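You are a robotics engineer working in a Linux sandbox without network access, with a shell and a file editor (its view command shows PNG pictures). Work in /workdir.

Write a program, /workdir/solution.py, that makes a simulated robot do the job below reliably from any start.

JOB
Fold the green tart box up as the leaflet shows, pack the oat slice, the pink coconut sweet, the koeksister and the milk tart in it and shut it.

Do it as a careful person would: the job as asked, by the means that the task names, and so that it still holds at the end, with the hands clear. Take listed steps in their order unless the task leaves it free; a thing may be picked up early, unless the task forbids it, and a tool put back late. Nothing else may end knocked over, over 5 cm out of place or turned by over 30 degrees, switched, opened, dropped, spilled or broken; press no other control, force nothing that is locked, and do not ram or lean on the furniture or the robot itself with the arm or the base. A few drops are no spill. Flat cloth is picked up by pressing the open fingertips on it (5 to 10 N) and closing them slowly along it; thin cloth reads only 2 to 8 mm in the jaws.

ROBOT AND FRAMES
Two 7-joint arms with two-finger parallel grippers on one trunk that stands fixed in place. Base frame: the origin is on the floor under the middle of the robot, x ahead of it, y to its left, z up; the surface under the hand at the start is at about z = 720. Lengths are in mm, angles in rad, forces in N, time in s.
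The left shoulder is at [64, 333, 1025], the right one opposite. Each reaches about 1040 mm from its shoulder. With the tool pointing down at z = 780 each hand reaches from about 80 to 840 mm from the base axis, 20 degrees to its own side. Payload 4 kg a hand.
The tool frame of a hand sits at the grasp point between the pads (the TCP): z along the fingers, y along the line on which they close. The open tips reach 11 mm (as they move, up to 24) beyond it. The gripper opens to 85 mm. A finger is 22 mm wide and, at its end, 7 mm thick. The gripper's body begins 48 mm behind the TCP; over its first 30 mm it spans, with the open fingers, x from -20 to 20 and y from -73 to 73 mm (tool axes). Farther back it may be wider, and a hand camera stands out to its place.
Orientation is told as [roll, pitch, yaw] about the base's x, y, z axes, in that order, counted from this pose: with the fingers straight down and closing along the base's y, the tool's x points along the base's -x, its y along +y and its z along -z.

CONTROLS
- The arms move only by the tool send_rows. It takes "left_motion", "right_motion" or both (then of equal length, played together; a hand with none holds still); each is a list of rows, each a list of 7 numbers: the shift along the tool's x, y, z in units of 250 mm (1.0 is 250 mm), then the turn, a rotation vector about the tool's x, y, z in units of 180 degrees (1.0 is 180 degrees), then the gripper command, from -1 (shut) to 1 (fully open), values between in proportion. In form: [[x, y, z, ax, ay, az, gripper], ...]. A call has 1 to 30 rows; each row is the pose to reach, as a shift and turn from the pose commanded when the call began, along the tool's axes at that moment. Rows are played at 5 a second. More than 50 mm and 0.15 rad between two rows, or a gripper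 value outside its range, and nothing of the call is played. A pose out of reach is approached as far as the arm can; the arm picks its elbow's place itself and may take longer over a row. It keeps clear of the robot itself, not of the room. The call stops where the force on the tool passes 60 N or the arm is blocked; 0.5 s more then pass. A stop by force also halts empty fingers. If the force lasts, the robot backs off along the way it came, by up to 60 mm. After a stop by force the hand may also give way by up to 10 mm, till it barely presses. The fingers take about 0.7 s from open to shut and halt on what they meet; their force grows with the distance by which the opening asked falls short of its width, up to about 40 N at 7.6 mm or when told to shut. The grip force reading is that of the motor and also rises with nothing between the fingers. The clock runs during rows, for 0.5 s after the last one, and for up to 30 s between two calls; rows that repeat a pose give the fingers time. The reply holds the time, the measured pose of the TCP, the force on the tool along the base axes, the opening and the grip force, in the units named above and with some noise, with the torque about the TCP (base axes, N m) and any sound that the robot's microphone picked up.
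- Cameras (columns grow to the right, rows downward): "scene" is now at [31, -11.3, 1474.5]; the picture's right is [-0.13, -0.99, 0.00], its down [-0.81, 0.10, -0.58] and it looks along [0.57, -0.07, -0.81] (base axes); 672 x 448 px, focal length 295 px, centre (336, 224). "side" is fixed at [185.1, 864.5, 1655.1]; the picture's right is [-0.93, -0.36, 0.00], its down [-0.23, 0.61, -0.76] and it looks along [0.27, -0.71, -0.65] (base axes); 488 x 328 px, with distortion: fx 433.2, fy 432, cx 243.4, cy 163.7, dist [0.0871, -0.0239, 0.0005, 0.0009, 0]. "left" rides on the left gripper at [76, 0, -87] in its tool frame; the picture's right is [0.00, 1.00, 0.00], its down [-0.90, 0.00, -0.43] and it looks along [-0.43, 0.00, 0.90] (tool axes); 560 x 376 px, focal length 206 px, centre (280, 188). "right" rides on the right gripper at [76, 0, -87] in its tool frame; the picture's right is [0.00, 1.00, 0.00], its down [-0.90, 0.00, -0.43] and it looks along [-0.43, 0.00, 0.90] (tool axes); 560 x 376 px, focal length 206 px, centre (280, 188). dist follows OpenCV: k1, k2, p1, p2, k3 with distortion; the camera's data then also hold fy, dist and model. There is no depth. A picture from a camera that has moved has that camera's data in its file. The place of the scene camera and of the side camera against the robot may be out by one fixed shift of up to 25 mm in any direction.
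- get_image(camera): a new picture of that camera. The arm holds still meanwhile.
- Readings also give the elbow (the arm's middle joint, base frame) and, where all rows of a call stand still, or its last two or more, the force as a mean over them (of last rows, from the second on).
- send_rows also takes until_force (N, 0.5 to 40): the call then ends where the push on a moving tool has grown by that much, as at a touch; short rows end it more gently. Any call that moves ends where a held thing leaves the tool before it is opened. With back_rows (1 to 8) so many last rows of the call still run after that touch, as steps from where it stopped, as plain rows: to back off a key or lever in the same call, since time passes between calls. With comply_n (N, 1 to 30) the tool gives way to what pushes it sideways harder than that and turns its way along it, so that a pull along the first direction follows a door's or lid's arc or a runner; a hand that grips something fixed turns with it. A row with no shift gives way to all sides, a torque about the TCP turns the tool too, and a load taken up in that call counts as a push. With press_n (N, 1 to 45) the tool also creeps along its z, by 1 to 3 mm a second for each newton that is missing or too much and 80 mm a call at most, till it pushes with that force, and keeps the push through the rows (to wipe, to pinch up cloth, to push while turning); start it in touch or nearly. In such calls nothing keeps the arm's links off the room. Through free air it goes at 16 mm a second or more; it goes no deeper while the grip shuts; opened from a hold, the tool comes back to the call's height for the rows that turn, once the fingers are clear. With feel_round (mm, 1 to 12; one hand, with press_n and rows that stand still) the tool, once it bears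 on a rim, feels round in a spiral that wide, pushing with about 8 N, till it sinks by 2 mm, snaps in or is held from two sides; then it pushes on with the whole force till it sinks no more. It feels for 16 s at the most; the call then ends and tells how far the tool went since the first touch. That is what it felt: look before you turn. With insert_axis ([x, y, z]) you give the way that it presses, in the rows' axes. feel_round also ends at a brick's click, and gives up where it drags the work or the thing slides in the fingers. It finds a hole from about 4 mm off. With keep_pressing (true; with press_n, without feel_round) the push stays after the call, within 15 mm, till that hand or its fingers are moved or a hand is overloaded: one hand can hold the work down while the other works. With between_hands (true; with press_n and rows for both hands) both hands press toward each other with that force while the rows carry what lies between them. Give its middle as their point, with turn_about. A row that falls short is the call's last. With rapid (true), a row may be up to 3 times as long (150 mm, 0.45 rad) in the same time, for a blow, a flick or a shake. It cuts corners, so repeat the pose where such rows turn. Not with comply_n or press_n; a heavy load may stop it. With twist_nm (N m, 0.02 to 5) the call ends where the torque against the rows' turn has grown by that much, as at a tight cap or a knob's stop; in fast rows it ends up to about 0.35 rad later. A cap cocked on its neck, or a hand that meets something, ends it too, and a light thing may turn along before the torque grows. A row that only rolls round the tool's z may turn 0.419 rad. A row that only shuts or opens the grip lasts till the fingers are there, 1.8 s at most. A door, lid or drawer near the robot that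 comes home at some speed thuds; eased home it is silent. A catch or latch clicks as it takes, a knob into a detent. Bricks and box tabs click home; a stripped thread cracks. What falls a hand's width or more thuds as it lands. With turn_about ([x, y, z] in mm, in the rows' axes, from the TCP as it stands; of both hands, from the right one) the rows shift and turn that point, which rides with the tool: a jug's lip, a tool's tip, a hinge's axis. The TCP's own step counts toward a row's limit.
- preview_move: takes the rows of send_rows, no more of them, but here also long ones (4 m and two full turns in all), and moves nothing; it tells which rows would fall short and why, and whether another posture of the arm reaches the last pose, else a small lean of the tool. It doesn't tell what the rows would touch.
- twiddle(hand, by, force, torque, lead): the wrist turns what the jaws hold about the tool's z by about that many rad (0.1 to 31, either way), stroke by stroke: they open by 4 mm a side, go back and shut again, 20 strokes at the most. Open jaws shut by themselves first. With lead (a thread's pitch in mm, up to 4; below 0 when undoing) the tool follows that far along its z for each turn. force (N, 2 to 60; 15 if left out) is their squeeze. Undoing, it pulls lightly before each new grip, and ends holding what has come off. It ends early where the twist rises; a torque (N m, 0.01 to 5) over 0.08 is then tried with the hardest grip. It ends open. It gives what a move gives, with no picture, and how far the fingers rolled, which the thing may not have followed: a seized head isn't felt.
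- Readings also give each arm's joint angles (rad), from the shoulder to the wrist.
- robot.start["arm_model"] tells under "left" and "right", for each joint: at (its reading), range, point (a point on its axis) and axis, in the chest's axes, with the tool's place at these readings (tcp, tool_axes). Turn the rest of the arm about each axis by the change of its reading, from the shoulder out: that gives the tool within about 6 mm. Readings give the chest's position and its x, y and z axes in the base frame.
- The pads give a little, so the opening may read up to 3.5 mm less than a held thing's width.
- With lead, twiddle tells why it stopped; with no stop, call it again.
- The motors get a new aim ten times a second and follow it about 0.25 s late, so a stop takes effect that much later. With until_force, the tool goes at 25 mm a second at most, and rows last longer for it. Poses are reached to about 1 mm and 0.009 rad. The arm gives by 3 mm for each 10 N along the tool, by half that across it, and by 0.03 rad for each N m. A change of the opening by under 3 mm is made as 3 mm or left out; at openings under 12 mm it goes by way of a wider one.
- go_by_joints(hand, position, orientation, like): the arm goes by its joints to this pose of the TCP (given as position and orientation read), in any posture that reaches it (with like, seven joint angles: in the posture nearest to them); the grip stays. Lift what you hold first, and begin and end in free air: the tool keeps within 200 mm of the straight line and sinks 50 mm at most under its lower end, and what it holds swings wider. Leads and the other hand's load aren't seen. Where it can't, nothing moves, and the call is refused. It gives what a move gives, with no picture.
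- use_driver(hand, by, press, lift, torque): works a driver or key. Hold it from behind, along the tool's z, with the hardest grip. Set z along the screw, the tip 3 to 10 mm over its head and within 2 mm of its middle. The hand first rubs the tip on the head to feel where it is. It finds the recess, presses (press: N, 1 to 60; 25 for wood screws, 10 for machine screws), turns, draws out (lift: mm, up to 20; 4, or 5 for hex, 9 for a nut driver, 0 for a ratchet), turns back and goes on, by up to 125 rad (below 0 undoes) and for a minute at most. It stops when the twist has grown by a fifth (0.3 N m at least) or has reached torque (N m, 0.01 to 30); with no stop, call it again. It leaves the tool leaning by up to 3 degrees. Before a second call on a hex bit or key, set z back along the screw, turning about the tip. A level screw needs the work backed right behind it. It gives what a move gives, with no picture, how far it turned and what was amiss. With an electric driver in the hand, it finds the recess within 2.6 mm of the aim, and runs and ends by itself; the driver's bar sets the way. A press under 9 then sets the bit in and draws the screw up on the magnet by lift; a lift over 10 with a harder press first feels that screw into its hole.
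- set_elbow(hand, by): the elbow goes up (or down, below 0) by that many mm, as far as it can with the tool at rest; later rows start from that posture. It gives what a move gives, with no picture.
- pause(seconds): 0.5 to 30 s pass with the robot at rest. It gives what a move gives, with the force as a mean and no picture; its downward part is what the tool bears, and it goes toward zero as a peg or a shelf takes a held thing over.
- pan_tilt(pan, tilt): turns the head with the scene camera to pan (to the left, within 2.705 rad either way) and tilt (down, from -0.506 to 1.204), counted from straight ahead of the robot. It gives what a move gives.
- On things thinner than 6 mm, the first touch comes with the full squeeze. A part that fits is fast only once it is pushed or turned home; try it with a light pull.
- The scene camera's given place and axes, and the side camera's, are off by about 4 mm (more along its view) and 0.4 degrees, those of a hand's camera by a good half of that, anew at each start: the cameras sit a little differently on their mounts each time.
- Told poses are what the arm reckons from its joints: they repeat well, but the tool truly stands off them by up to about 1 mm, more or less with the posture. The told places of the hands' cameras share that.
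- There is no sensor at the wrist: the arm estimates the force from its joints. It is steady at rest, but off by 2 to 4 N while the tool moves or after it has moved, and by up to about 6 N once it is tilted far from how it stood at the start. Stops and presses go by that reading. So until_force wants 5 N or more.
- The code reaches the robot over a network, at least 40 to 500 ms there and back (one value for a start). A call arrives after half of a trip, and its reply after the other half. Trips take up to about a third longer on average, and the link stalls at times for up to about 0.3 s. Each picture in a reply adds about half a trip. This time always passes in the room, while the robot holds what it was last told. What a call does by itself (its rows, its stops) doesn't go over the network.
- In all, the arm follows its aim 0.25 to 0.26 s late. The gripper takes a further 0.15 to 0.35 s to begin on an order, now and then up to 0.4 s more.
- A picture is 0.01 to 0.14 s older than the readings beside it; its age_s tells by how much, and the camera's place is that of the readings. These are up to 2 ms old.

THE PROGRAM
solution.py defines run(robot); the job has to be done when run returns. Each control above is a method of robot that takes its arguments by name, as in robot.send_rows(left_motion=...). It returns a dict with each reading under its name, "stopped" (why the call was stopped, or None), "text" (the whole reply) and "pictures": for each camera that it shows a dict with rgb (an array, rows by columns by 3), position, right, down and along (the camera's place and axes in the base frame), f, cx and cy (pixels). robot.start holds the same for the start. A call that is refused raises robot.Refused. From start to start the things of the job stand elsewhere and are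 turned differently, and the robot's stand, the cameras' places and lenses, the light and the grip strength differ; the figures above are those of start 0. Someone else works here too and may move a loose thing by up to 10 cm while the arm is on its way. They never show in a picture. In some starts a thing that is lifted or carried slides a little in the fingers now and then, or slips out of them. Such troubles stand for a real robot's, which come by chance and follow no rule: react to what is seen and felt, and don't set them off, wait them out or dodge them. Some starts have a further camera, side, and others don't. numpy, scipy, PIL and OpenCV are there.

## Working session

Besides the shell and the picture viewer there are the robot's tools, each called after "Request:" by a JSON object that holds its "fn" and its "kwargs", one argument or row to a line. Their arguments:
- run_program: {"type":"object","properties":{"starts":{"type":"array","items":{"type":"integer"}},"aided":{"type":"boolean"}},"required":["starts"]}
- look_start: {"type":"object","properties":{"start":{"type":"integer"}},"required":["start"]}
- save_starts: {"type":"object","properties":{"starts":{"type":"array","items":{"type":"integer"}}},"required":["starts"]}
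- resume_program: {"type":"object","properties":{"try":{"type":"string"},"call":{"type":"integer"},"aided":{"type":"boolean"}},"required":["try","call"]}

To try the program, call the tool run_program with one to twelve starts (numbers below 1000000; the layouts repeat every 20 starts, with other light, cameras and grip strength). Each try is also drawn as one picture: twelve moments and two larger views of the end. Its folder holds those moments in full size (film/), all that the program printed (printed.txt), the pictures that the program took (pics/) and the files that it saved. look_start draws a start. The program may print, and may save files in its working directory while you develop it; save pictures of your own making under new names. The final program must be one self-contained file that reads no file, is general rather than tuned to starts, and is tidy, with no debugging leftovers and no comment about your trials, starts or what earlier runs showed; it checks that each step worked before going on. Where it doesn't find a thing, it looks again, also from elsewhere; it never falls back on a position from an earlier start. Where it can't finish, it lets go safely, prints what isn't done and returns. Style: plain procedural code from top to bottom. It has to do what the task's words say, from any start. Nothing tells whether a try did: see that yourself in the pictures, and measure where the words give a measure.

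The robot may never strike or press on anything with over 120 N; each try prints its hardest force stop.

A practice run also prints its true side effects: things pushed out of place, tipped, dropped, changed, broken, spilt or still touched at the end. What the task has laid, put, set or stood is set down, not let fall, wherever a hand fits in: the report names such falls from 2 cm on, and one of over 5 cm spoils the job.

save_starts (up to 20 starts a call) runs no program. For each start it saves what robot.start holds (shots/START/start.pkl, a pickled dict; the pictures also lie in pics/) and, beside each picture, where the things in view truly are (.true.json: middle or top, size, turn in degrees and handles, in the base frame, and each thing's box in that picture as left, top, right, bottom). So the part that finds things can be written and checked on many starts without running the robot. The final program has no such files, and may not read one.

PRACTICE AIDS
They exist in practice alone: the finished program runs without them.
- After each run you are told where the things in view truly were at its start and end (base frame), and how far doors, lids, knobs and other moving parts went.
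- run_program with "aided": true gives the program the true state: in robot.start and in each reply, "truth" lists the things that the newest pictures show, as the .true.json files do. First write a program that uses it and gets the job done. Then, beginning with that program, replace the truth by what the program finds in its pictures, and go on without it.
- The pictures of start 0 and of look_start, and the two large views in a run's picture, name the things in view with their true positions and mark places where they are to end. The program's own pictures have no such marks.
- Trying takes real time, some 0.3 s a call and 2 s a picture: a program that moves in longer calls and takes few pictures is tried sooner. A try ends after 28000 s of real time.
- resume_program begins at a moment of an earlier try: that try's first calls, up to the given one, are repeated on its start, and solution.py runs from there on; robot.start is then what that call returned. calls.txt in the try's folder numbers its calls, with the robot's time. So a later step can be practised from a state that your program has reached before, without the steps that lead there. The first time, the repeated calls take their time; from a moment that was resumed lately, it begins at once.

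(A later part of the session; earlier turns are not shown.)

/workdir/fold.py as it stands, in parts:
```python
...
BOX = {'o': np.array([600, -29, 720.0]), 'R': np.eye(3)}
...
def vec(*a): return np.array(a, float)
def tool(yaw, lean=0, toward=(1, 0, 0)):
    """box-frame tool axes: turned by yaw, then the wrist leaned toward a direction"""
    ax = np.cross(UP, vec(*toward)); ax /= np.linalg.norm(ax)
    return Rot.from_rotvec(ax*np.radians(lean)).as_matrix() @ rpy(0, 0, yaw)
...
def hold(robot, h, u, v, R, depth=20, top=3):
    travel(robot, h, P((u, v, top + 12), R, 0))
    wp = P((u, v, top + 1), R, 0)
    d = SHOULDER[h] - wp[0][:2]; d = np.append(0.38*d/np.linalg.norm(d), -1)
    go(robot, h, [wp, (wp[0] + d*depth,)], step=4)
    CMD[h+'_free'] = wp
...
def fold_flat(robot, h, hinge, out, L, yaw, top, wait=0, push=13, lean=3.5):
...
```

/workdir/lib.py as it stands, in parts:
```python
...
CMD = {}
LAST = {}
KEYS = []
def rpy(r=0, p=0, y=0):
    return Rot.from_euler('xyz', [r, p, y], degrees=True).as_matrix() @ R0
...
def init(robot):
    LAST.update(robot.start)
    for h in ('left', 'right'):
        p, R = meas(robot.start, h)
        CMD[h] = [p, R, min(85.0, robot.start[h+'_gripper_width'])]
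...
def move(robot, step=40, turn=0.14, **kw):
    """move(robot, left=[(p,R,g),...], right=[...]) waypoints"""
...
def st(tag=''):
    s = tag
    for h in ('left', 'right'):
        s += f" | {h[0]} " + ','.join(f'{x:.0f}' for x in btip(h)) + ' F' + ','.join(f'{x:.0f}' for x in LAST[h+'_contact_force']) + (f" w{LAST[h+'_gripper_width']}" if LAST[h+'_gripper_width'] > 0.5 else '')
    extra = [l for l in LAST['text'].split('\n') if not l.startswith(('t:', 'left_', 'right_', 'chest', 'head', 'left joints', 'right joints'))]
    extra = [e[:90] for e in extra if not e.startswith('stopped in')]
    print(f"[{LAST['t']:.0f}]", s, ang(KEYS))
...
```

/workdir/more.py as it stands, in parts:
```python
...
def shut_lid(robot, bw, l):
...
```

```bash
cd /workdir && cat more.py && echo ------- && cat body.py && echo ------ && cat body_a.py && echo ----- && cat body_seat.py && echo ----- && cat body_lid.py && cat mk.sh && cat mont.py && cat rect.py
```

```text
def grip_front(robot, u=0, lean=35):
    travel(robot, 'right', P((u, -93, 22), tool(0, lean, (-1, 0, 0)), 36), height=100)
    go(robot, 'right', [(None, None, 20), (None, None, 10)] + [(None, None, 6)]*5)
def lid_point(bw, l, s, n=0, u=0):
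    a = bw + l
    return vec(u, 96.5 + 51.5*cosd(bw) + s*cosd(a) - n*sind(a), 1.5 + 51.5*sind(bw) + s*sind(a) + n*cosd(a))
def raise_lid(robot):
    h = 'left'; L = 226
    def E(bw, l, push, lean, up=0, dz=0, g=85):
        R = tool(180, lean, (0, 1, 0))
        return P(lid_point(bw, l, L - push, -1.5) + UP*dz + R[:, 2]*up, R, g, oy=-g/2)
    travel(robot, h, E(0, 0, -7, 3.5, dz=10))
    go(robot, h, [E(0, 0, -7, 3.5, dz=-3.5), E(0, 0, 0, 3.5, dz=-3.5), E(0, 0, 9, 3.5, dz=-3)], step=2.5)
    go(robot, h, [E(0, a, 9, 3.5, dz=-3) for a in (2, 6, 12, 18)], step=5)
    go(robot, h, [E(0, a, 9, 3.5, dz=-3) for a in (24, 30, 36, 40)], step=5); st('40')
    go(robot, h, [E(0, 40, -10, 3.5, dz=-3), E(0, 25, -25, 20), E(0, 3, -25, 40)], step=10)
    go(robot, h, [E(0, 3, -5, 45), E(0, 3, 14, 45), E(0, 15, 0, 48, 22)], step=5)
    go(robot, h, [E(0, 25, 0, 50, 24, g=50), E(0, 38, 0, 52, 26, g=20)], step=8)
    def F(bw, l, g=0, s=200, lf=0):
        return P(lid_point(bw, l, s), tool(180, 90 - bw - l, (0, 1, 0)), g)
    go(robot, h, [F(0, 38, 10)] + [F(0, 38)]*4); st('pinched')
    go(robot, h, [F(b, 38 - b*28/92, s=200 + min(b/10, 6)) for b in np.linspace(0, 92, 12)], step=12); snap(robot, 'scene', 'b2')
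    LAST.update(robot.pause(seconds=10)); st('up')
    go(robot, h, [F(b, 12, s=204) for b in np.linspace(90, 40, 5)] + [F(40, 12, 60, s=204)]*5 + [F(40, 12, 60, s=260)], step=20); snap(robot, 'scene', 'b3'); st('free')
def fold_wing(robot, su, bw, l, top=150, wait=8, gamma=50):
    h = 'left'; a0 = bw + l
    along = vec(0, cosd(a0), sind(a0)); normal = vec(0, -sind(a0), cosd(a0))
    def W(t, g=0, tilt=0, back=0):
        d = vec(su*cosd(t), 0, 0) + normal*sind(t)
        turn = Rot.from_rotvec(np.cross(along, d)*np.radians(tilt)).as_matrix()
        R = turn @ tool(180 - su*t, 90 - a0, (0, 1, 0))
        return P(lid_point(bw, l, 156, u=su*87) + d*33.5 + turn @ (d*2.5 - along*(7 - back)), R, g)
    go(robot, h, [W(0, 70, back=100)]); go(robot, h, [W(0, 70)], step=15)
    go(robot, h, [W(0, g) for g in (50, 30, 10, 0, 0, 0)]); st('held')
    assert LAST['left_gripper_width'] > 1
    go(robot, h, [W(t) for t in np.linspace(0, 90, 10)[1:]] + [W(90, tilt=k) for k in np.linspace(0, gamma, 9)[1:]], step=10); st('pivoted')
    go(robot, h, [W(t, tilt=gamma) for t in np.linspace(90, 140, 7)[1:]], step=10); st('140')
    for t in range(144, top + 1, 4): go(robot, h, [W(t, tilt=gamma)]); st(f'{t}')
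    LAST.update(robot.pause(seconds=wait))
    go(robot, h, [W(t, tilt=gamma) for t in np.linspace(top, 92, 7)] + [W(92, 20, gamma)]*4 + [W(92, 20, gamma, 90)], step=15); robot.get_image(camera='left'); st('free')
def true_angle(k):
    for o in LAST['truth']:
        if 'now' in o and ''.join(w[0] for w in o['name'].split()[3:]) == k: return o['now']
def fold_flap(robot, bw, l, top=115):
    h = 'left'
    def F(bw, l, f, g=0, r=18):
        a = bw + l + f
        return P(lid_point(bw, l, 183) + r*vec(0, cosd(a), sind(a)), tool(180, 90 - a, (0, 1, 0)), g)
    go(robot, h, [F(bw, l, 0, 70, 100)]); go(robot, h, [F(bw, l, 0, 70)], step=15)
    go(robot, h, [F(bw, l, 0, g) for g in (50, 30, 10, 0, 0, 0)]); st('held')
    go(robot, h, [F(bw - 6*k, l - 2*k, top*k) for k in np.linspace(0, 1, 14)[1:]], step=12); snap(robot, 'scene', 'f1')
    LAST.update(robot.pause(seconds=8)); st('over')
    go(robot, h, [F(bw - 6 + 6*k, l - 2 + 2*k, top + (65 - top)*k) for k in np.linspace(0, 1, 8)[1:]] + [F(bw, l, 65, 40)]*5 + [F(bw, l, 65, 40, 70)], step=12)
    go(robot, h, [(CMD[h][0] + vec(0, 60, 30), BOX['R'] @ tool(180))]); snap(robot, 'scene', 'f2'); st('free')
def shut_lid(robot, bw, l):
    def N(v, z, lean): return P((0, v, z), tool(90, lean, (0, -1, 0)), 0, ox=-11)
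    def S(bw, l, s, d, g=0, off=0): return P(lid_point(bw, l, s, -1.5 - off), tool(180, 90 - d, (0, 1, 0)), g, oy=g/2 + 7)
    p, R, g = CMD['right']
    print(LAST['right_elbow'])
    go(robot, 'right', [(p, R, 30)]*4 + [(p - R[:, 2]*80, R, 30)], step=20)
    glide(robot, 'right', P((0, -130, 110), tool(0), 0)); glide(robot, 'right', P((0, -130, 110), tool(90), 0)); glide(robot, 'right', N(-140, 100, 30))
    go(robot, 'right', [N(-110, 35, 30)], step=20)
    go(robot, 'right', [N(-98.5, 35, 30)], step=4)
    d0 = bw + l - 35
    go(robot, 'left', [S(bw, l, 170, d0, off=50), S(bw, l, 40, d0, off=14)], step=25); st('behind')
    go(robot, 'left', [S(bw + (90 - bw)*k, l, 40, d0 + (55 - d0)*k) for k in np.linspace(0, 1, 8)], step=4); snap(robot, 'scene', 'c1'); st('upright')
    go(robot, 'left', [S(93, 25, 44, 58), S(93, 35, 47, 60)], step=3); st('35')
    go(robot, 'left', [S(93, 45, 50, 62), S(93, 58, 52, 66)], step=2); snap(robot, 'scene', 'c2'); st('58')
    if np.linalg.norm(LAST['left_position'] - CMD['left'][0]) > 6: raise Halt
    go(robot, 'left', [S(93, 58, 52, 66, g) for g in (10, 20, 30, 40, 50, 60)] + [S(92, 66, 52, 62, 60), S(91, 72, 52, 60, 60)], step=2); st('72')
    go(robot, 'left', [S(91, 72, 52, 60, g) for g in (56, 52, 52, 52)], step=2); snap(robot, 'right', 'c3'); st('backed')
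    go(robot, 'right', [N(-125, 45, 30), N(-135, 95, 20), N(-105, 94, 15)], step=8); snap(robot, 'scene', 'c4'); st('at flap')
    go(robot, 'right', [N(-90, 90, 12), N(-76, 84, 10)], step=2); snap(robot, 'right', 'c5'); st('tucked')
    move(robot, right=[N(-79, 59, 10)], left=[S(91, 81, 52, 60, 50)], step=2); st('entered')
    go(robot, 'right', [N(-100, 62, 10), N(-105, 105, 10), N(-55, 105, 0)], step=6); snap(robot, 'scene', 'c6'); st('caught')
    go(robot, 'right', [N(-55, 75, 0), N(-58, 56, 0)], step=3); st('down')
    go(robot, 'right', [N(-58, 50, 0)], step=2); LAST.update(robot.pause(seconds=8)); st('pressed')
    move(robot, right=[N(-58, 58, 0), N(-90, 130, 10)], left=[S(91, 81, 52, 60, 65), S(91, 30, 90, 70, 65, 50)], step=10); LAST.update(robot.pause(seconds=10)); snap(robot, 'scene', 'c7'); st('end')
def stand_lid(robot, bw, l):
    def S(bw, l, s, d, g=0, off=0): return P(lid_point(bw, l, s, -1.5 - off), tool(180, 90 - d, (0, 1, 0)), g, oy=g/2 + 7)
    d0 = bw + l - 28
    go(robot, 'left', [S(bw, l, 290, 70, off=10), S(bw, l, 240, d0 + 10, off=30), S(bw, l, 190, d0, off=22), S(bw, l, 75, d0, off=12)], step=25); snap(robot, 'scene', 't0'); st('behind')
    go(robot, 'left', [S(bw + (93 - bw)*k, l + (20 - l)*k, 75 + 8*k, d0 + (60 - d0)*k) for k in np.linspace(0, 1, 10)], step=6); snap(robot, 'scene', 't1'); st('upright')
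    go(robot, 'left', [S(93, 32, 86, 62)], step=3); LAST.update(robot.pause(seconds=10)); st('32')
    go(robot, 'left', [S(93 - 55*k, 32 - 18*k, 86, 62 - 42*k) for k in np.linspace(0, 1, 6)] + [S(38, 14, 86, 20, off=15), S(38, 14, 240, 30, off=30)], step=15); snap(robot, 'scene', 't2'); st('stands')
-------
def run(robot):
    init(robot); CMD['left'][2] = 60; CMD['right'][2] = 6
    BOX['R'] = Rot.from_euler('z', -0.9, degrees=True).as_matrix(); BOX['o'] = vec(602.5, -27.8, 720)
    KEYS[:] = 'bw l llw rlw lf'.split()
    fold_wing(robot, -1, 33, 12, top=152)
    fold_wing(robot, 1, 33, 12, top=152)
    fold_flap(robot, 32, 12, 112)
    stand_lid(robot, 30, 13)
------
def run(robot):
    init(robot)
    robot.pan_tilt(pan=0, tilt=0.95)
    move(robot, left=[([450, 130, 950], rpy(0,0,0), 0)], right=[([600, -250, 950], rpy(0,0,90), 85)])
    hold(robot, 'left', -40, -35, tool(0, 15, (-0.5,1,0)), 20)
    robot.get_image(camera='scene')
    fold_flat(robot, 'right', (92, -50), (1, 0), 51, 90, 149, wait=15)
    travel(robot, 'right', P((60, -170, 120), tool(135), 0))
    unhold(robot, 'left'); truth_box()
    travel(robot, 'left', P((-130, 100, 120), tool(90), 85))
    hold(robot, 'right', 45, -10, tool(180, 15, (0.5,-1,0)), 23)
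    snap(robot, 'scene', 's1'); truth_box()
    fold_flat(robot, 'left', (-92, 0), (-1, 0), 51, 90, 149, wait=15, lean=15)
    unhold(robot, 'right')
    travel(robot, 'left', P((-92, 135, 120), tool(270), 50))
    hold(robot, 'right', 0, -55, tool(90, 20, (0,-1,0)), 18)
    snap(robot, 'left', 's2'); truth_box()
    fold_ear(robot, 'left', -1, 1)
    fold_ear(robot, 'left', 1, 1)
    unhold(robot, 'right')
    travel(robot, 'right', P((-92, -135, 120), tool(90), 50))
    hold(robot, 'left', 0, 45, tool(270, 20, (0,1,0)), 18)
    snap(robot, 'right', 's3'); truth_box()
    fold_ear(robot, 'right', -1, -1)
    fold_ear(robot, 'right', 1, -1)
    travel(robot, 'right', P((0, -150, 140), tool(90), 85))
    unhold(robot, 'left')
    snap(robot, 'right', 's4'); st('end')
-----
def run(robot):
    init(robot); truth_box()
    BOX['R'] = Rot.from_euler('z', -0.6, degrees=True).as_matrix(); BOX['o'] = vec(602.7, -28.3, 720)
    KEYS[:] = 'fw wt iw ls rs lfe rfe'.split()
    st('begin')
    def S(su, out, z):
        g, lean = (40, 20) if su < 0 else (65, 12)
        R = tool(90, lean, (su, 0, 0))
        return P((su*(93.5 + out), -82, z - g*sind(lean)), R, g, oy=np.sign(R[:, 1] @ vec(su, 0, 0))*g/2)
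    move(robot, left=[P((0, 30, 120), tool(135, 10, (-1,1,0)), 40), P((-110, 0, 120), tool(90, 20, (-1,0,0)), 40)], right=[P((0, -120, 120), tool(45), 65), S(1, 6, 120)])
    move(robot, left=[S(-1, 6, 95)], right=[S(1, 6, 95)])
    move(robot, left=[S(-1, 6, 59)], right=[S(1, 6, 59)], step=6); robot.get_image(camera='scene'); st('down')
    for out in (1, -1, -2.5):
        move(robot, left=[S(-1, out, 59)]*3, right=[S(1, out, 59)]*3, step=2); st(f'in {out}')
    for z in (54, 50, 46, 42):
        move(robot, left=[S(-1, -2.5, z)]*3, right=[S(1, -2.5, z)]*3, step=2); st(f'z {z}')
    snap(robot, 'left', 's1'); snap(robot, 'right', 's2')
    move(robot, left=[S(-1, -2.5, 57), S(-1, 6, 60), S(-1, 6, 120)], right=[S(1, -2.5, 57), S(1, 6, 60), S(1, 6, 120)], step=6)
    snap(robot, 'left', 's3'); st('off')
-----
def run(robot):
    init(robot); truth_box(); CMD['left'][2] = 40; CMD['right'][2] = 65
    BOX['R'] = Rot.from_euler('z', -0.8, degrees=True).as_matrix(); BOX['o'] = vec(603.5, -27.4, 720)
    KEYS[:] = 'bw l llw rlw lf'.split()
    move(robot, left=[(CMD['left'][0] + vec(-6, 0, 2),), (CMD['left'][0] + vec(-30, 20, 60),)], right=[(CMD['right'][0] + vec(6, 0, 2),), (CMD['right'][0] + vec(6, -30, 60),)], step=10)
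    travel(robot, 'left', P((0, 340, 150), tool(180), 85))
    grip_front(robot)
    raise_lid(robot)
    snap(robot, 'left', 's2'); st('lid')
    bw, l = true_angle('bw') or 34, true_angle('l') or 12
    assert 20 < bw < 60
    fold_wing(robot, -1, bw, l, two=True, top=145)
    fold_wing(robot, 1, bw, l, two=True, top=145)
    fold_flap(robot, bw, l, 112)
    bw, l = true_angle('bw') or 32, true_angle('l') or 11
    stand_lid(robot, bw, l)
cat lib.py fold.py $(ls more*.py 2>/dev/null) ${1:-body.py} | sed 's/^def run(robot)/def run0(robot)/' > solution.py
cat >> solution.py <<'F'
def run(robot):
    try: run0(robot)
    except Halt: snap(robot, 'scene', 'halt'); st('HALT')
F
python3 -m py_compile solution.py
import sys,cv2,numpy as np,glob,os
# usage: mont.py run cols scale name[:crop] ...
run=sorted(glob.glob(f'runs/{sys.argv[1]}*'))[-1] if sys.argv[1]!='last' else sorted(glob.glob('runs/*'))[-1]
cols=int(sys.argv[2]); sc=float(sys.argv[3]); ims=[]
for n in sys.argv[4:]:
    crop=None
    if ':' in n: n,c=n.split(':'); crop=[int(v) for v in c.split(',')]
    for f in sorted(glob.glob(f'{run}/{n}.png')):
        im=cv2.imread(f)
        if crop: im=im[crop[1]:crop[3],crop[0]:crop[2]]
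        im=cv2.resize(im,None,fx=sc,fy=sc,interpolation=cv2.INTER_CUBIC if sc>1 else cv2.INTER_AREA)
        cv2.putText(im,os.path.basename(f)[:-4],(4,14),0,0.5,(0,255,255),1); ims.append(im)
H=max(i.shape[0] for i in ims);W=max(i.shape[1] for i in ims)
out=np.zeros((H*((len(ims)+cols-1)//cols),W*cols,3),np.uint8)
for k,im in enumerate(ims): out[k//cols*H:k//cols*H+im.shape[0],k%cols*W:k%cols*W+im.shape[1]]=im
cv2.imwrite('v/m.png',out); print(run,out.shape)
import numpy as np, cv2, pickle
def proj(pic,P):
    d=np.asarray(P,float)-pic['position']
    x=d@pic['right'];y=d@pic['down'];z=d@pic['along']
    u=x/z;v=y/z
    if 'dist' in pic:
        k=pic['dist'];r2=u*u+v*v;s=1+k[0]*r2+k[1]*r2*r2+k[4]*r2**3
        u,v=u*s+2*k[2]*u*v+k[3]*(r2+2*u*u),v*s+k[2]*(r2+2*v*v)+2*k[3]*u*v
    return np.stack([pic['cx']+pic['f']*u,pic['cy']+pic.get('fy',pic['f'])*v],-1)
def rect(pic,o,eu,ev,W,H,res):
    uu,vv=np.meshgrid(np.arange(int(W/res))*res,np.arange(int(H/res))*res)
    P=np.array(o,float)+uu[...,None]*np.array(eu,float)+vv[...,None]*np.array(ev,float)
    m=(proj(pic,P)-0.5).astype(np.float32)
    return cv2.remap(pic['rgb'],m[...,0],m[...,1],cv2.INTER_CUBIC)
```

Request:
{"fn": "resume_program", "kwargs": {
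  "try": "036_start17",
  "call": 153,
  "aided": true
}}

```text
start 17: the program ran to its end; ended at 613 s after 40 calls; force stops 0; side effects: tart box front is still touched; tart box inner is still touched; picture: runs/039_start17/film.png
truly, at the start (base frame, mm): green tart box middle [600.0, -29.0, 721.0], turned 0.0 degrees; oat slice middle [551.0, -356.0, 739.0], turned -100.0 degrees; green tart box inside top [600.0, -27.0, 723.0], turned 0.0 degrees; pink coconut sweet middle [485.0, -350.0, 740.0], turned -88.0 degrees; koeksister middle [615.0, -362.0, 740.0], turned -91.0 degrees; milk tart middle [684.0, -368.0, 740.0], turned -95.0 degrees; green tart box left side middle [483.0, -29.0, 721.0], turned to 0.0 degrees (shut 90.0, open 0.0); green tart box back wall middle [600.0, 93.0, 721.0], turned to -0.0 degrees (shut 90.0, open 0.0); green tart box left back ear middle [483.0, 93.0, 721.0], turned to 0.0 degrees (shut 90.0, open 0.0); cake board middle [587.0, -359.0, 725.0], turned -95.0 degrees; green tart box right side middle [717.0, -29.0, 721.0], turned to 0.0 degrees (shut 90.0, open 0.0); green tart box front wall middle [600.0, -151.0, 721.0], turned to -0.0 degrees (shut 90.0, open 0.0); green tart box right back ear middle [717.0, 93.0, 721.0], turned to 0.0 degrees (shut 90.0, open 0.0); green tart box left front ear middle [483.0, -151.0, 721.0], turned to -0.0 degrees (shut 90.0, open 0.0); green tart box lid middle [600.0, 210.0, 721.0], turned to 0.0 degrees (shut 90.0, open 0.0); green tart box left lid wing middle [493.0, 214.0, 721.0], turned to 0.0 degrees (shut 90.0, open 0.0)
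truly, at the end (base frame, mm): green tart box middle [602.0, -28.0, 722.0], turned -1.0 degrees; oat slice middle [551.0, -356.0, 739.0], turned -100.0 degrees; green tart box inside top [602.0, -26.0, 723.0], turned -1.0 degrees; pink coconut sweet middle [485.0, -350.0, 740.0], turned -88.0 degrees; koeksister middle [615.0, -362.0, 740.0], turned -91.0 degrees; milk tart middle [684.0, -368.0, 740.0], turned -95.0 degrees; green tart box wall top middle [601.0, -121.0, 773.0], turned to 87.1 degrees (shut 90.0, open 0.0); green tart box inner wall middle [601.0, -118.0, 748.0], turned to 93.5 degrees (shut 90.0, open 0.0); green tart box front wall middle [601.0, -124.0, 747.0], turned to 89.7 degrees (shut 90.0, open 0.0); green tart box left front ear middle [539.0, -120.0, 747.0], turned to 89.6 degrees (shut 90.0, open 0.0); green tart box lid flap middle [605.0, 196.0, 926.0], turned to 65.9 degrees (shut 90.0, open 0.0); green tart box left side middle [511.0, -26.0, 747.0], turned to 91.0 degrees (shut 90.0, open 0.0); green tart box right side middle [694.0, -29.0, 747.0], turned to 90.8 degrees (shut 90.0, open 0.0); green tart box lid middle [605.0, 157.0, 832.0], turned to 15.4 degrees (shut 90.0, open 0.0); green tart box left back ear middle [541.0, 67.0, 747.0], turned to 87.8 degrees (shut 90.0, open 0.0); green tart box right lid wing middle [692.0, 141.0, 846.0], turned to 89.3 degrees (shut 90.0, open 0.0)
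truly, parts that move: green tart box left side turns from 90 (shut) to 0 (open) degrees: 0 at the start, 0 to 91.5 on the way, 91 at the end; green tart box back wall turns from 90 (shut) to 0 (open) degrees: -0 at the start, -0 to 90.5 on the way, 90.5 at the end; green tart box left back ear turns from 90 (shut) to 0 (open) degrees: 0 at the start, 0 to 89.2 on the way, 87.8 at the end; green tart box right side turns from 90 (shut) to 0 (open) degrees: 0 at the start, 0 to 91.5 on the way, 90.8 at the end; green tart box front wall turns from 90 (shut) to 0 (open) degrees: -0 at the start, -0 to 90.5 on the way, 89.7 at the end; green tart box right back ear turns from 90 (shut) to 0 (open) degrees: 0 at the start, 0 to 90 on the way, 87.5 at the end; green tart box left front ear turns from 90 (shut) to 0 (open) degrees: -0 at the start, -0 to 89.6 on the way, 89.6 at the end; green tart box lid turns from 90 (shut) to 0 (open) degrees: 0 at the start, -0.1 to 36.1 on the way, 15.4 at the end
-63,233,147 F2,-1,1 w3.2 | r 1,-92,22 F-0,1,0 w9.6 box 602,-27,722 y-1 t0 l=17 lf=1 llw=143 rlw=0
[501] 148 | l -62,233,148 F2,-2,-0 w3.2 | r 1,-93,22 F0,0,-1 w9.6 box 602,-27,722 y-1 t0 l=16 lf=-1 llw=144 rlw=0
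  ! [502] left hand out of reach, approached as far as the arm can: row 1 (row 1: joint 6 at its end (1 is at the shoulder); short by 2.0 mm and 0.052 rad) {'left': ([0.045, 1.21, -0.265, 0.56, -0.04, 2.039, -2.478], [453.0, 318.0, 1175.0])}
[502] 152 | l -62,234,147 F1,-1,0 w3.2 | r 1,-93,22 F1,0,-1 w9.6 box 602,-27,722 y-1 t0 l=16 lf=-3 llw=145 rlw=0
  ! [512] left hand out of reach, approached as far as the arm can: row 1 (row 1: joint 6 at its end (1 is at the shoulder); short by 4.0 mm and 0.105 rad) {'left': ([0.024, 1.222, -0.328, 0.553, -0.003, 2.044, -2.505], [455.0, 325.9, 1170.9])}
[512] free | l -63,234,147 F1,-1,0 w3.2 | r 1,-93,22 F2,-0,-1 w9.6 box 602,-27,722 y-1 t0 l=15 lf=-6 llw=146 rlw=0
[522] held | l 122,245,135 F1,1,0 w2.8 | r 2,-93,22 F2,-2,-1 w9.6 box 603,-28,722 y-1 t0 l=11 lf=-1 rlw=-0
[528] pivoted | l 87,224,156 F-0,-3,1 w3.2 | r 1,-90,22 F2,0,-2 w9.6 box 602,-25,722 y-1 t0 l=24 lf=-1 llw=87 rlw=89
[531] 140 | l 64,232,148 F0,-0,-1 w3.2 | r 2,-92,22 F4,-2,-3 w9.6 box 603,-27,722 y-1 t0 l=21 lf=-1 llw=87 rlw=139
[532] 144 | l 62,233,146 F-0,-1,1 w3.2 | r 1,-93,22 F4,-2,-2 w9.6 box 603,-27,722 y-1 t0 l=21 lf=-1 llw=87 rlw=143
[533] 148 | l 61,235,146 F1,1,1 w3.2 | r 1,-93,22 F2,-3,-1 w9.6 box 603,-27,722 y-1 t0 l=20 lf=-8 llw=87 rlw=146
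[534] 152 | l 60,236,144 F2,1,0 w3.2 | r 1,-93,22 F0,-4,0 w9.6 box 603,-28,722 y-1 t0 l=20 lf=-18 llw=87 rlw=150
[549] free | l 84,215,245 F0,0,-1 w20.0 | r 1,-93,22 F1,-2,0 w9.6 box 602,-28,722 y-1 t0 l=12 lf=-7 rlw=89
[558] held | l -0,285,169 F-1,0,-0 w2.8 | r 1,-93,22 F2,-1,-0 w9.6 box 602,-27,721 y-1 t0 l=12 lf=0 llw=87 rlw=89
[571] over | l -0,275,141 F1,-1,-1 w2.8 | r 2,-92,22 F-0,-0,-1 w9.6 box 602,-27,722 y-1 t0 bw=25 l=10 lf=112 llw=87 rlw=89
[577] free | l -1,301,251 F2,1,0 w40.0 | r 1,-93,22 F0,-3,-1 w9.6 box 602,-28,722 y-1 t0 bw=32 l=11 lf=66
[582] behind | l -1,207,61 F0,1,-1 | r 1,-93,22 F1,-2,1 w9.6 box 602,-28,722 y-1 t0 bw=32 l=11 lf=66 llw=87 rlw=89
[592] upright | l 1,70,125 F1,2,-1 | r 1,-93,22 F1,-2,0 w9.6 box 602,-28,722 y-1 t0 bw=90 l=24 lf=66 llw=87 rlw=89
[606] 32 | l 1,52,120 F1,3,1 | r 1,-93,22 F2,-3,-0 w9.6 box 602,-28,722 y-1 t0 bw=90 l=35 lf=66 llw=87 rlw=89
[612] stands | l 0,313,197 F0,1,-1 | r 1,-93,22 F2,-1,-2 w9.6 box 602,-28,722 y-1 t0 l=15 lf=66 rlw=89
```

View /workdir/start0/pics/000_scene.png

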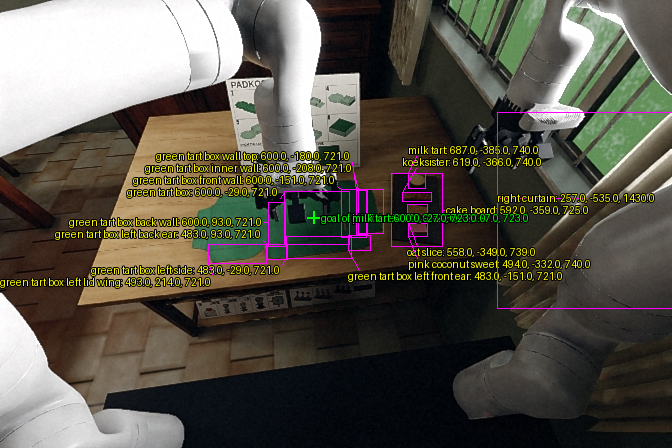

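```bash
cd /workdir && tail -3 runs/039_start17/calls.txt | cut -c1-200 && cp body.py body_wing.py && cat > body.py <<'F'
def run(robot):
    init(robot); CMD['left'][2] = 0; CMD['right'][2] = 6
    BOX['R'] = Rot.from_euler('z', -0.9, degrees=True).as_matrix(); BOX['o'] = vec(602.3, -27.9, 720)
    KEYS[:] = 'bw l llw rlw lf'.split()
    shut_lid(robot, 46, 15)
F
sh mk.sh
```

```text
191 605.9 s pause
192 612.3 s send_rows
193 612.7 s get_image
```

Request:
{"fn": "resume_program", "kwargs": {
  "try": "039_start17",
  "call": 193,
  "aided": true
}}

```text
start 17: the program ran to its end; ended at 648 s after 18 calls; force stops 0; side effects: tart box front is still touched; tart box lid is still touched; picture: runs/040_start17/film.png
truly, at the start (base frame, mm): green tart box middle [600.0, -29.0, 721.0], turned 0.0 degrees; oat slice middle [551.0, -356.0, 739.0], turned -100.0 degrees; green tart box inside top [600.0, -27.0, 723.0], turned 0.0 degrees; pink coconut sweet middle [485.0, -350.0, 740.0], turned -88.0 degrees; koeksister middle [615.0, -362.0, 740.0], turned -91.0 degrees; milk tart middle [684.0, -368.0, 740.0], turned -95.0 degrees; green tart box left side middle [483.0, -29.0, 721.0], turned to 0.0 degrees (shut 90.0, open 0.0); green tart box back wall middle [600.0, 93.0, 721.0], turned to -0.0 degrees (shut 90.0, open 0.0); green tart box left back ear middle [483.0, 93.0, 721.0], turned to 0.0 degrees (shut 90.0, open 0.0); cake board middle [587.0, -359.0, 725.0], turned -95.0 degrees; green tart box right side middle [717.0, -29.0, 721.0], turned to 0.0 degrees (shut 90.0, open 0.0); green tart box front wall middle [600.0, -151.0, 721.0], turned to -0.0 degrees (shut 90.0, open 0.0); green tart box right back ear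 middle [717.0, 93.0, 721.0], turned to 0.0 degrees (shut 90.0, open 0.0); green tart box left front ear middle [483.0, -151.0, 721.0], turned to -0.0 degrees (shut 90.0, open 0.0); green tart box lid middle [600.0, 210.0, 721.0], turned to 0.0 degrees (shut 90.0, open 0.0); green tart box left lid wing middle [493.0, 214.0, 721.0], turned to 0.0 degrees (shut 90.0, open 0.0)
truly, at the end (base frame, mm): green tart box middle [605.0, -37.0, 721.0], turned -2.0 degrees; oat slice middle [551.0, -356.0, 739.0], turned -100.0 degrees; green tart box inside top [606.0, -35.0, 723.0], turned -2.0 degrees; pink coconut sweet middle [485.0, -350.0, 740.0], turned -88.0 degrees; koeksister middle [615.0, -362.0, 740.0], turned -91.0 degrees; milk tart middle [684.0, -368.0, 740.0], turned -95.0 degrees; green tart box wall top middle [603.0, -130.0, 773.0], turned to 85.5 degrees (shut 90.0, open 0.0); green tart box front wall middle [602.0, -133.0, 747.0], turned to 90.5 degrees (shut 90.0, open 0.0); green tart box inner wall middle [603.0, -126.0, 748.0], turned to 93.6 degrees (shut 90.0, open 0.0); green tart box lid middle [607.0, -1.0, 842.0], turned to 39.7 degrees (shut 90.0, open 0.0); green tart box back wall middle [608.0, 59.0, 747.0], turned to 91.0 degrees (shut 90.0, open 0.0); green tart box left back ear middle [545.0, 52.0, 747.0], turned to 102.8 degrees (shut 90.0, open 0.0); green tart box right back ear middle [671.0, 48.0, 747.0], turned to 102.7 degrees (shut 90.0, open 0.0); green tart box left lid wing middle [517.0, -16.0, 832.0], turned to 85.4 degrees (shut 90.0, open 0.0); green tart box right lid wing middle [693.0, -21.0, 832.0], turned to 89.3 degrees (shut 90.0, open 0.0); green tart box left side middle [514.0, -34.0, 747.0], turned to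 90.9 degrees (shut 90.0, open 0.0)
truly, parts that move: green tart box left side turns from 90 (shut) to 0 (open) degrees: 0 at the start, 0 to 91 on the way, 90.9 at the end; green tart box back wall turns from 90 (shut) to 0 (open) degrees: -0 at the start, -0 to 91 on the way, 91 at the end; green tart box left back ear turns from 90 (shut) to 0 (open) degrees: 0 at the start, 0 to 102.8 on the way, 102.8 at the end; green tart box right side turns from 90 (shut) to 0 (open) degrees: 0 at the start, 0 to 90.9 on the way, 90.8 at the end; green tart box front wall turns from 90 (shut) to 0 (open) degrees: -0 at the start, -0 to 90.5 on the way, 90.5 at the end; green tart box right back ear turns from 90 (shut) to 0 (open) degrees: 0 at the start, 0 to 102.7 on the way, 102.7 at the end; green tart box left front ear turns from 90 (shut) to 0 (open) degrees: -0 at the start, -0 to 90 on the way, 90 at the end; green tart box lid turns from 90 (shut) to 0 (open) degrees: 0 at the start, 0 to 39.9 on the way, 39.7 at the end
[319.9, -166.1, 1312.1]
   glide right [312.0, -95.1, 1266.9]
   glide right [320.0, -152.1, 1304.1]
   glide right [367.0, -291.2, 1309.1]
[634] behind | l -1,168,59 F-0,2,-0 | r 0,-108,29 F1,-2,0 box 602,-28,721 y-1 t0 bw=42 l=15 llw=87 rlw=89
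[640] upright | l 0,94,88 F-0,3,-0 | r 0,-108,29 F1,-2,0 box 603,-29,722 y-1 t0 bw=86 l=20 llw=87 rlw=89
[643] 35 | l 0,74,87 F1,4,1 | r 0,-109,29 F1,-5,1 box 603,-29,724 y-1 t1 bw=90 l=35 llw=87 rlw=89
[646] 58 | l 3,65,81 F-0,14,10 | r 2,-115,29 F-2,-10,-0 box 605,-37,721 y-2 t0 bw=91 l=40 llw=86 rlw=89
[646] HALT | l 3,65,81 F-0,14,10 | r 2,-115,29 F-2,-10,-0 box 605,-37,721 y-2 t0 bw=91 l=40 llw=86 rlw=89
```

```bash
cd /workdir && ls runs/040_start17 runs/040_start17/film && python3 mont.py 040 2 2.6 c1:230,130,430,290 c2:230,130,430,290 halt:230,130,430,290
```

```text
runs/040_start17:
c1.pkl
c1.png
c2.pkl
c2.png
calls.txt
film
film.png
halt.pkl
halt.png
pics
printed.txt
solution.py

runs/040_start17/film:
00_481s.png
01_510s.png
02_543s.png
03_543s.png
04_575s.png
05_606s.png
06_613s.png
07_640s.png
08_647s.png
09_647s.png
10_647s.png
11_648s.png
runs/040_start17 (832, 1040, 3)
```

View /workdir/runs/040_start17/film.png

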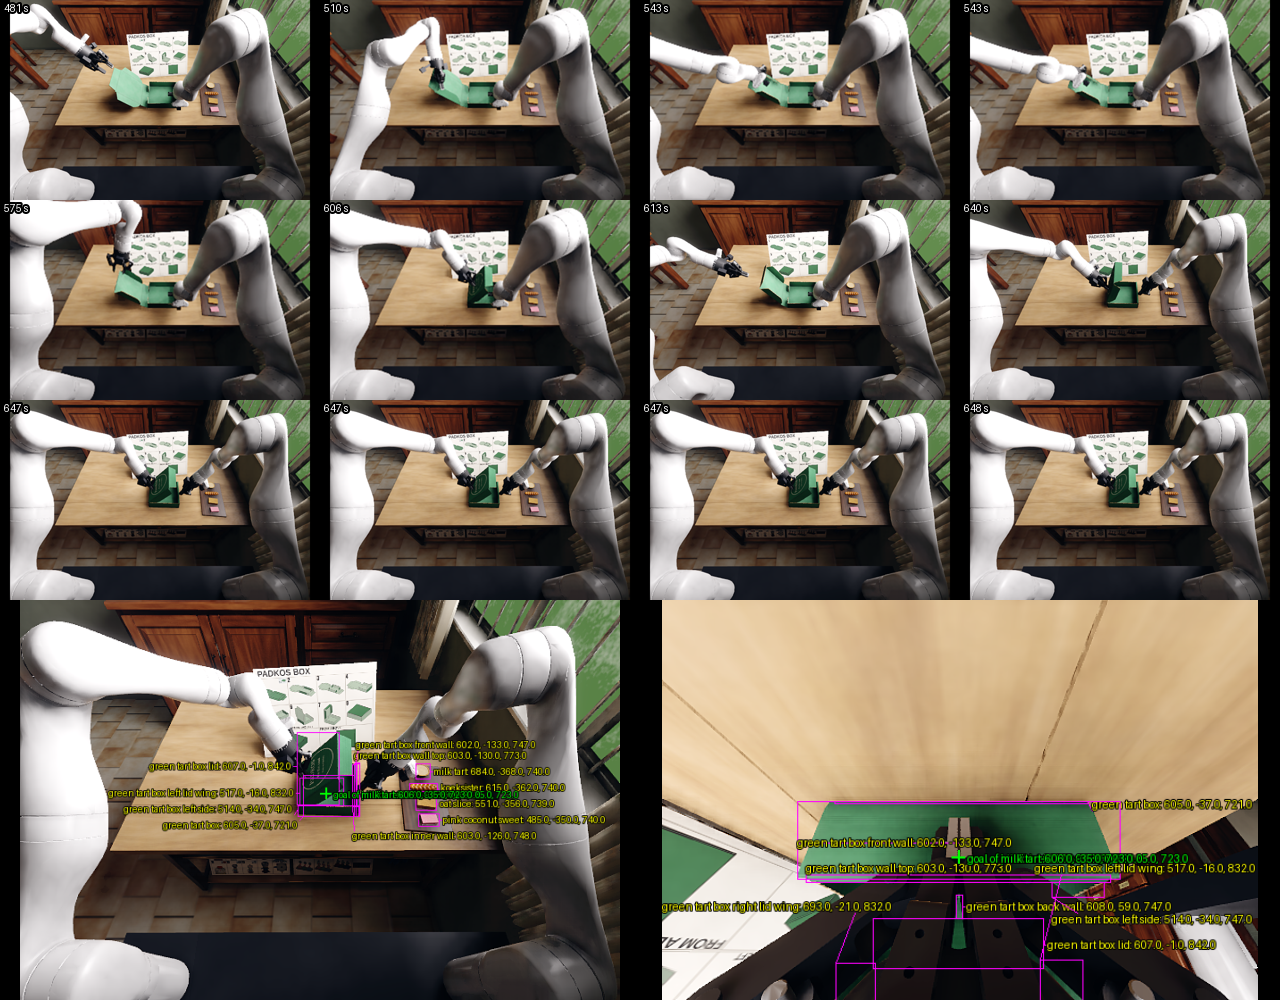

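View /workdir/v/m.png

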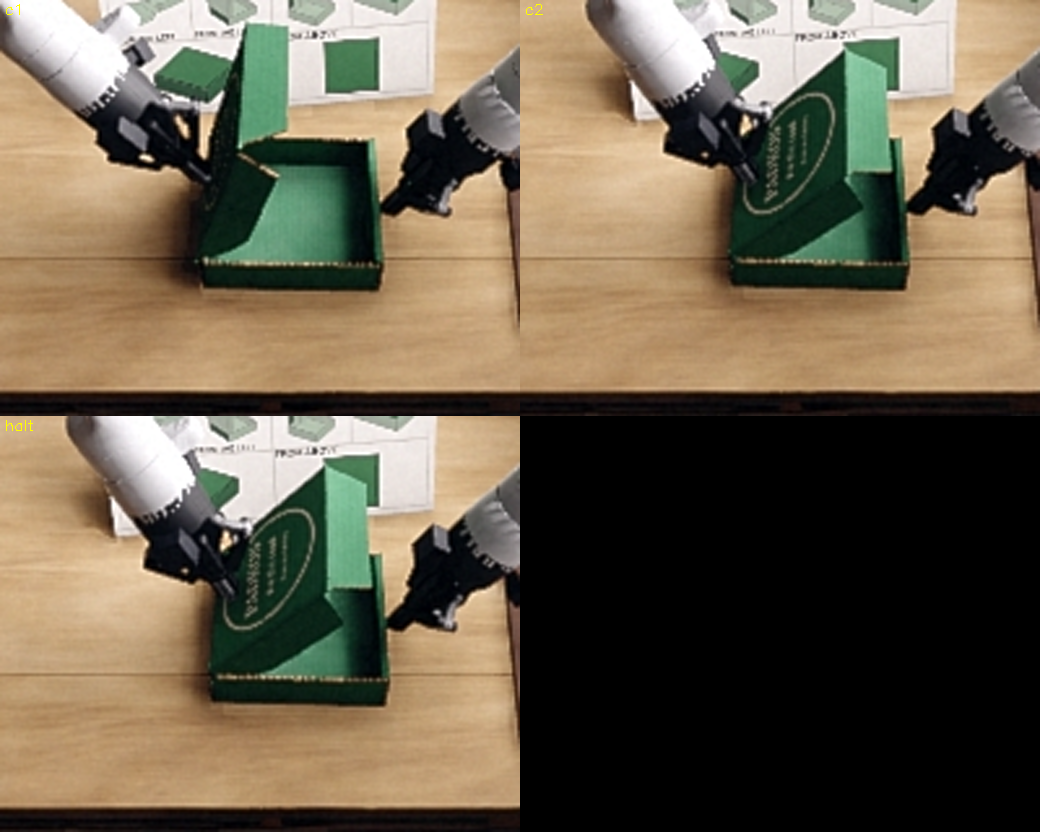

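View /workdir/v/top.png

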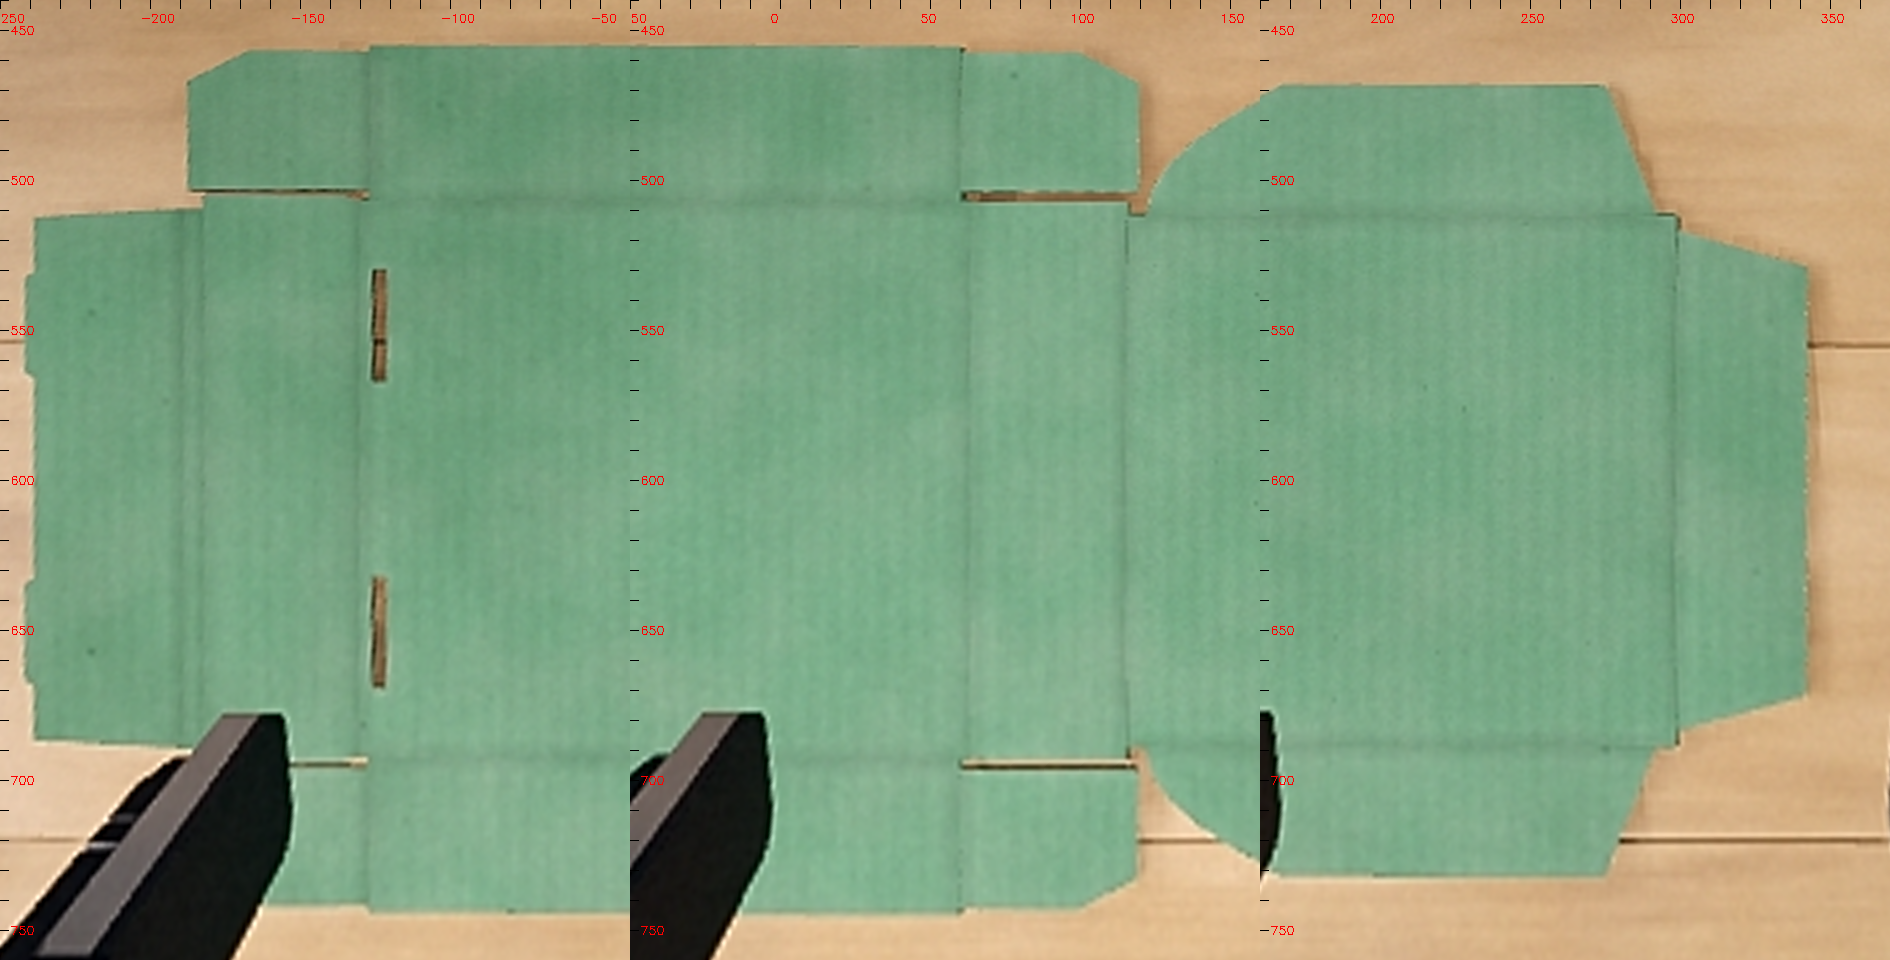

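```bash
cd /workdir; ls runs/039_start17/pics | head -30; ls v; python3 - <<'F'
import json,glob
f=sorted(glob.glob('shots/17/pics/*scene*.true.json'))
print(f)
for o in json.load(open(f[0])): print(o)
F
```

```text
200_left.json
200_left.png
212_left.json
212_left.png
225_left.json
225_left.png
230_scene.json
230_scene.png
234_scene.json
234_scene.png
236_scene.json
236_scene.png
239_scene.json
239_scene.png
243_scene.json
243_scene.png
a10.png
a17.png
all.png
l0.png
l1.png
l2.png
m.png
m1.png
top.png
['shots/17/pics/000_scene.true.json']
time_s
things
```

```bash
cd /workdir && cat > body.py <<'F'
def run(robot):
    init(robot); KEYS[:] = ['rs']
    import io, contextlib
    with contextlib.redirect_stdout(io.StringIO()) as f:
        robot.pan_tilt(pan=0, tilt=0.95)
        move(robot, left=[([450, 130, 950], rpy(0,0,0), 0)], right=[([600, -250, 950], rpy(0,0,90), 85)])
        hold(robot, 'left', -40, -35, tool(0, 15, (-0.5,1,0)), 20)
        robot.get_image(camera='scene')
        fold_flat(robot, 'right', (92, -50), (1, 0), 51, 90, 149, wait=15)
        LAST.update(robot.get_image(camera='right')); st('end')
    print('\n'.join(l.split('|')[0] + l.split('|')[-1][:60] for l in f.getvalue().split('\n') if any(k in l for k in ('pushed', 'lifted', 'waited', 'end', '!'))))
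F
sh mk.sh
```

```text
(no output)
```

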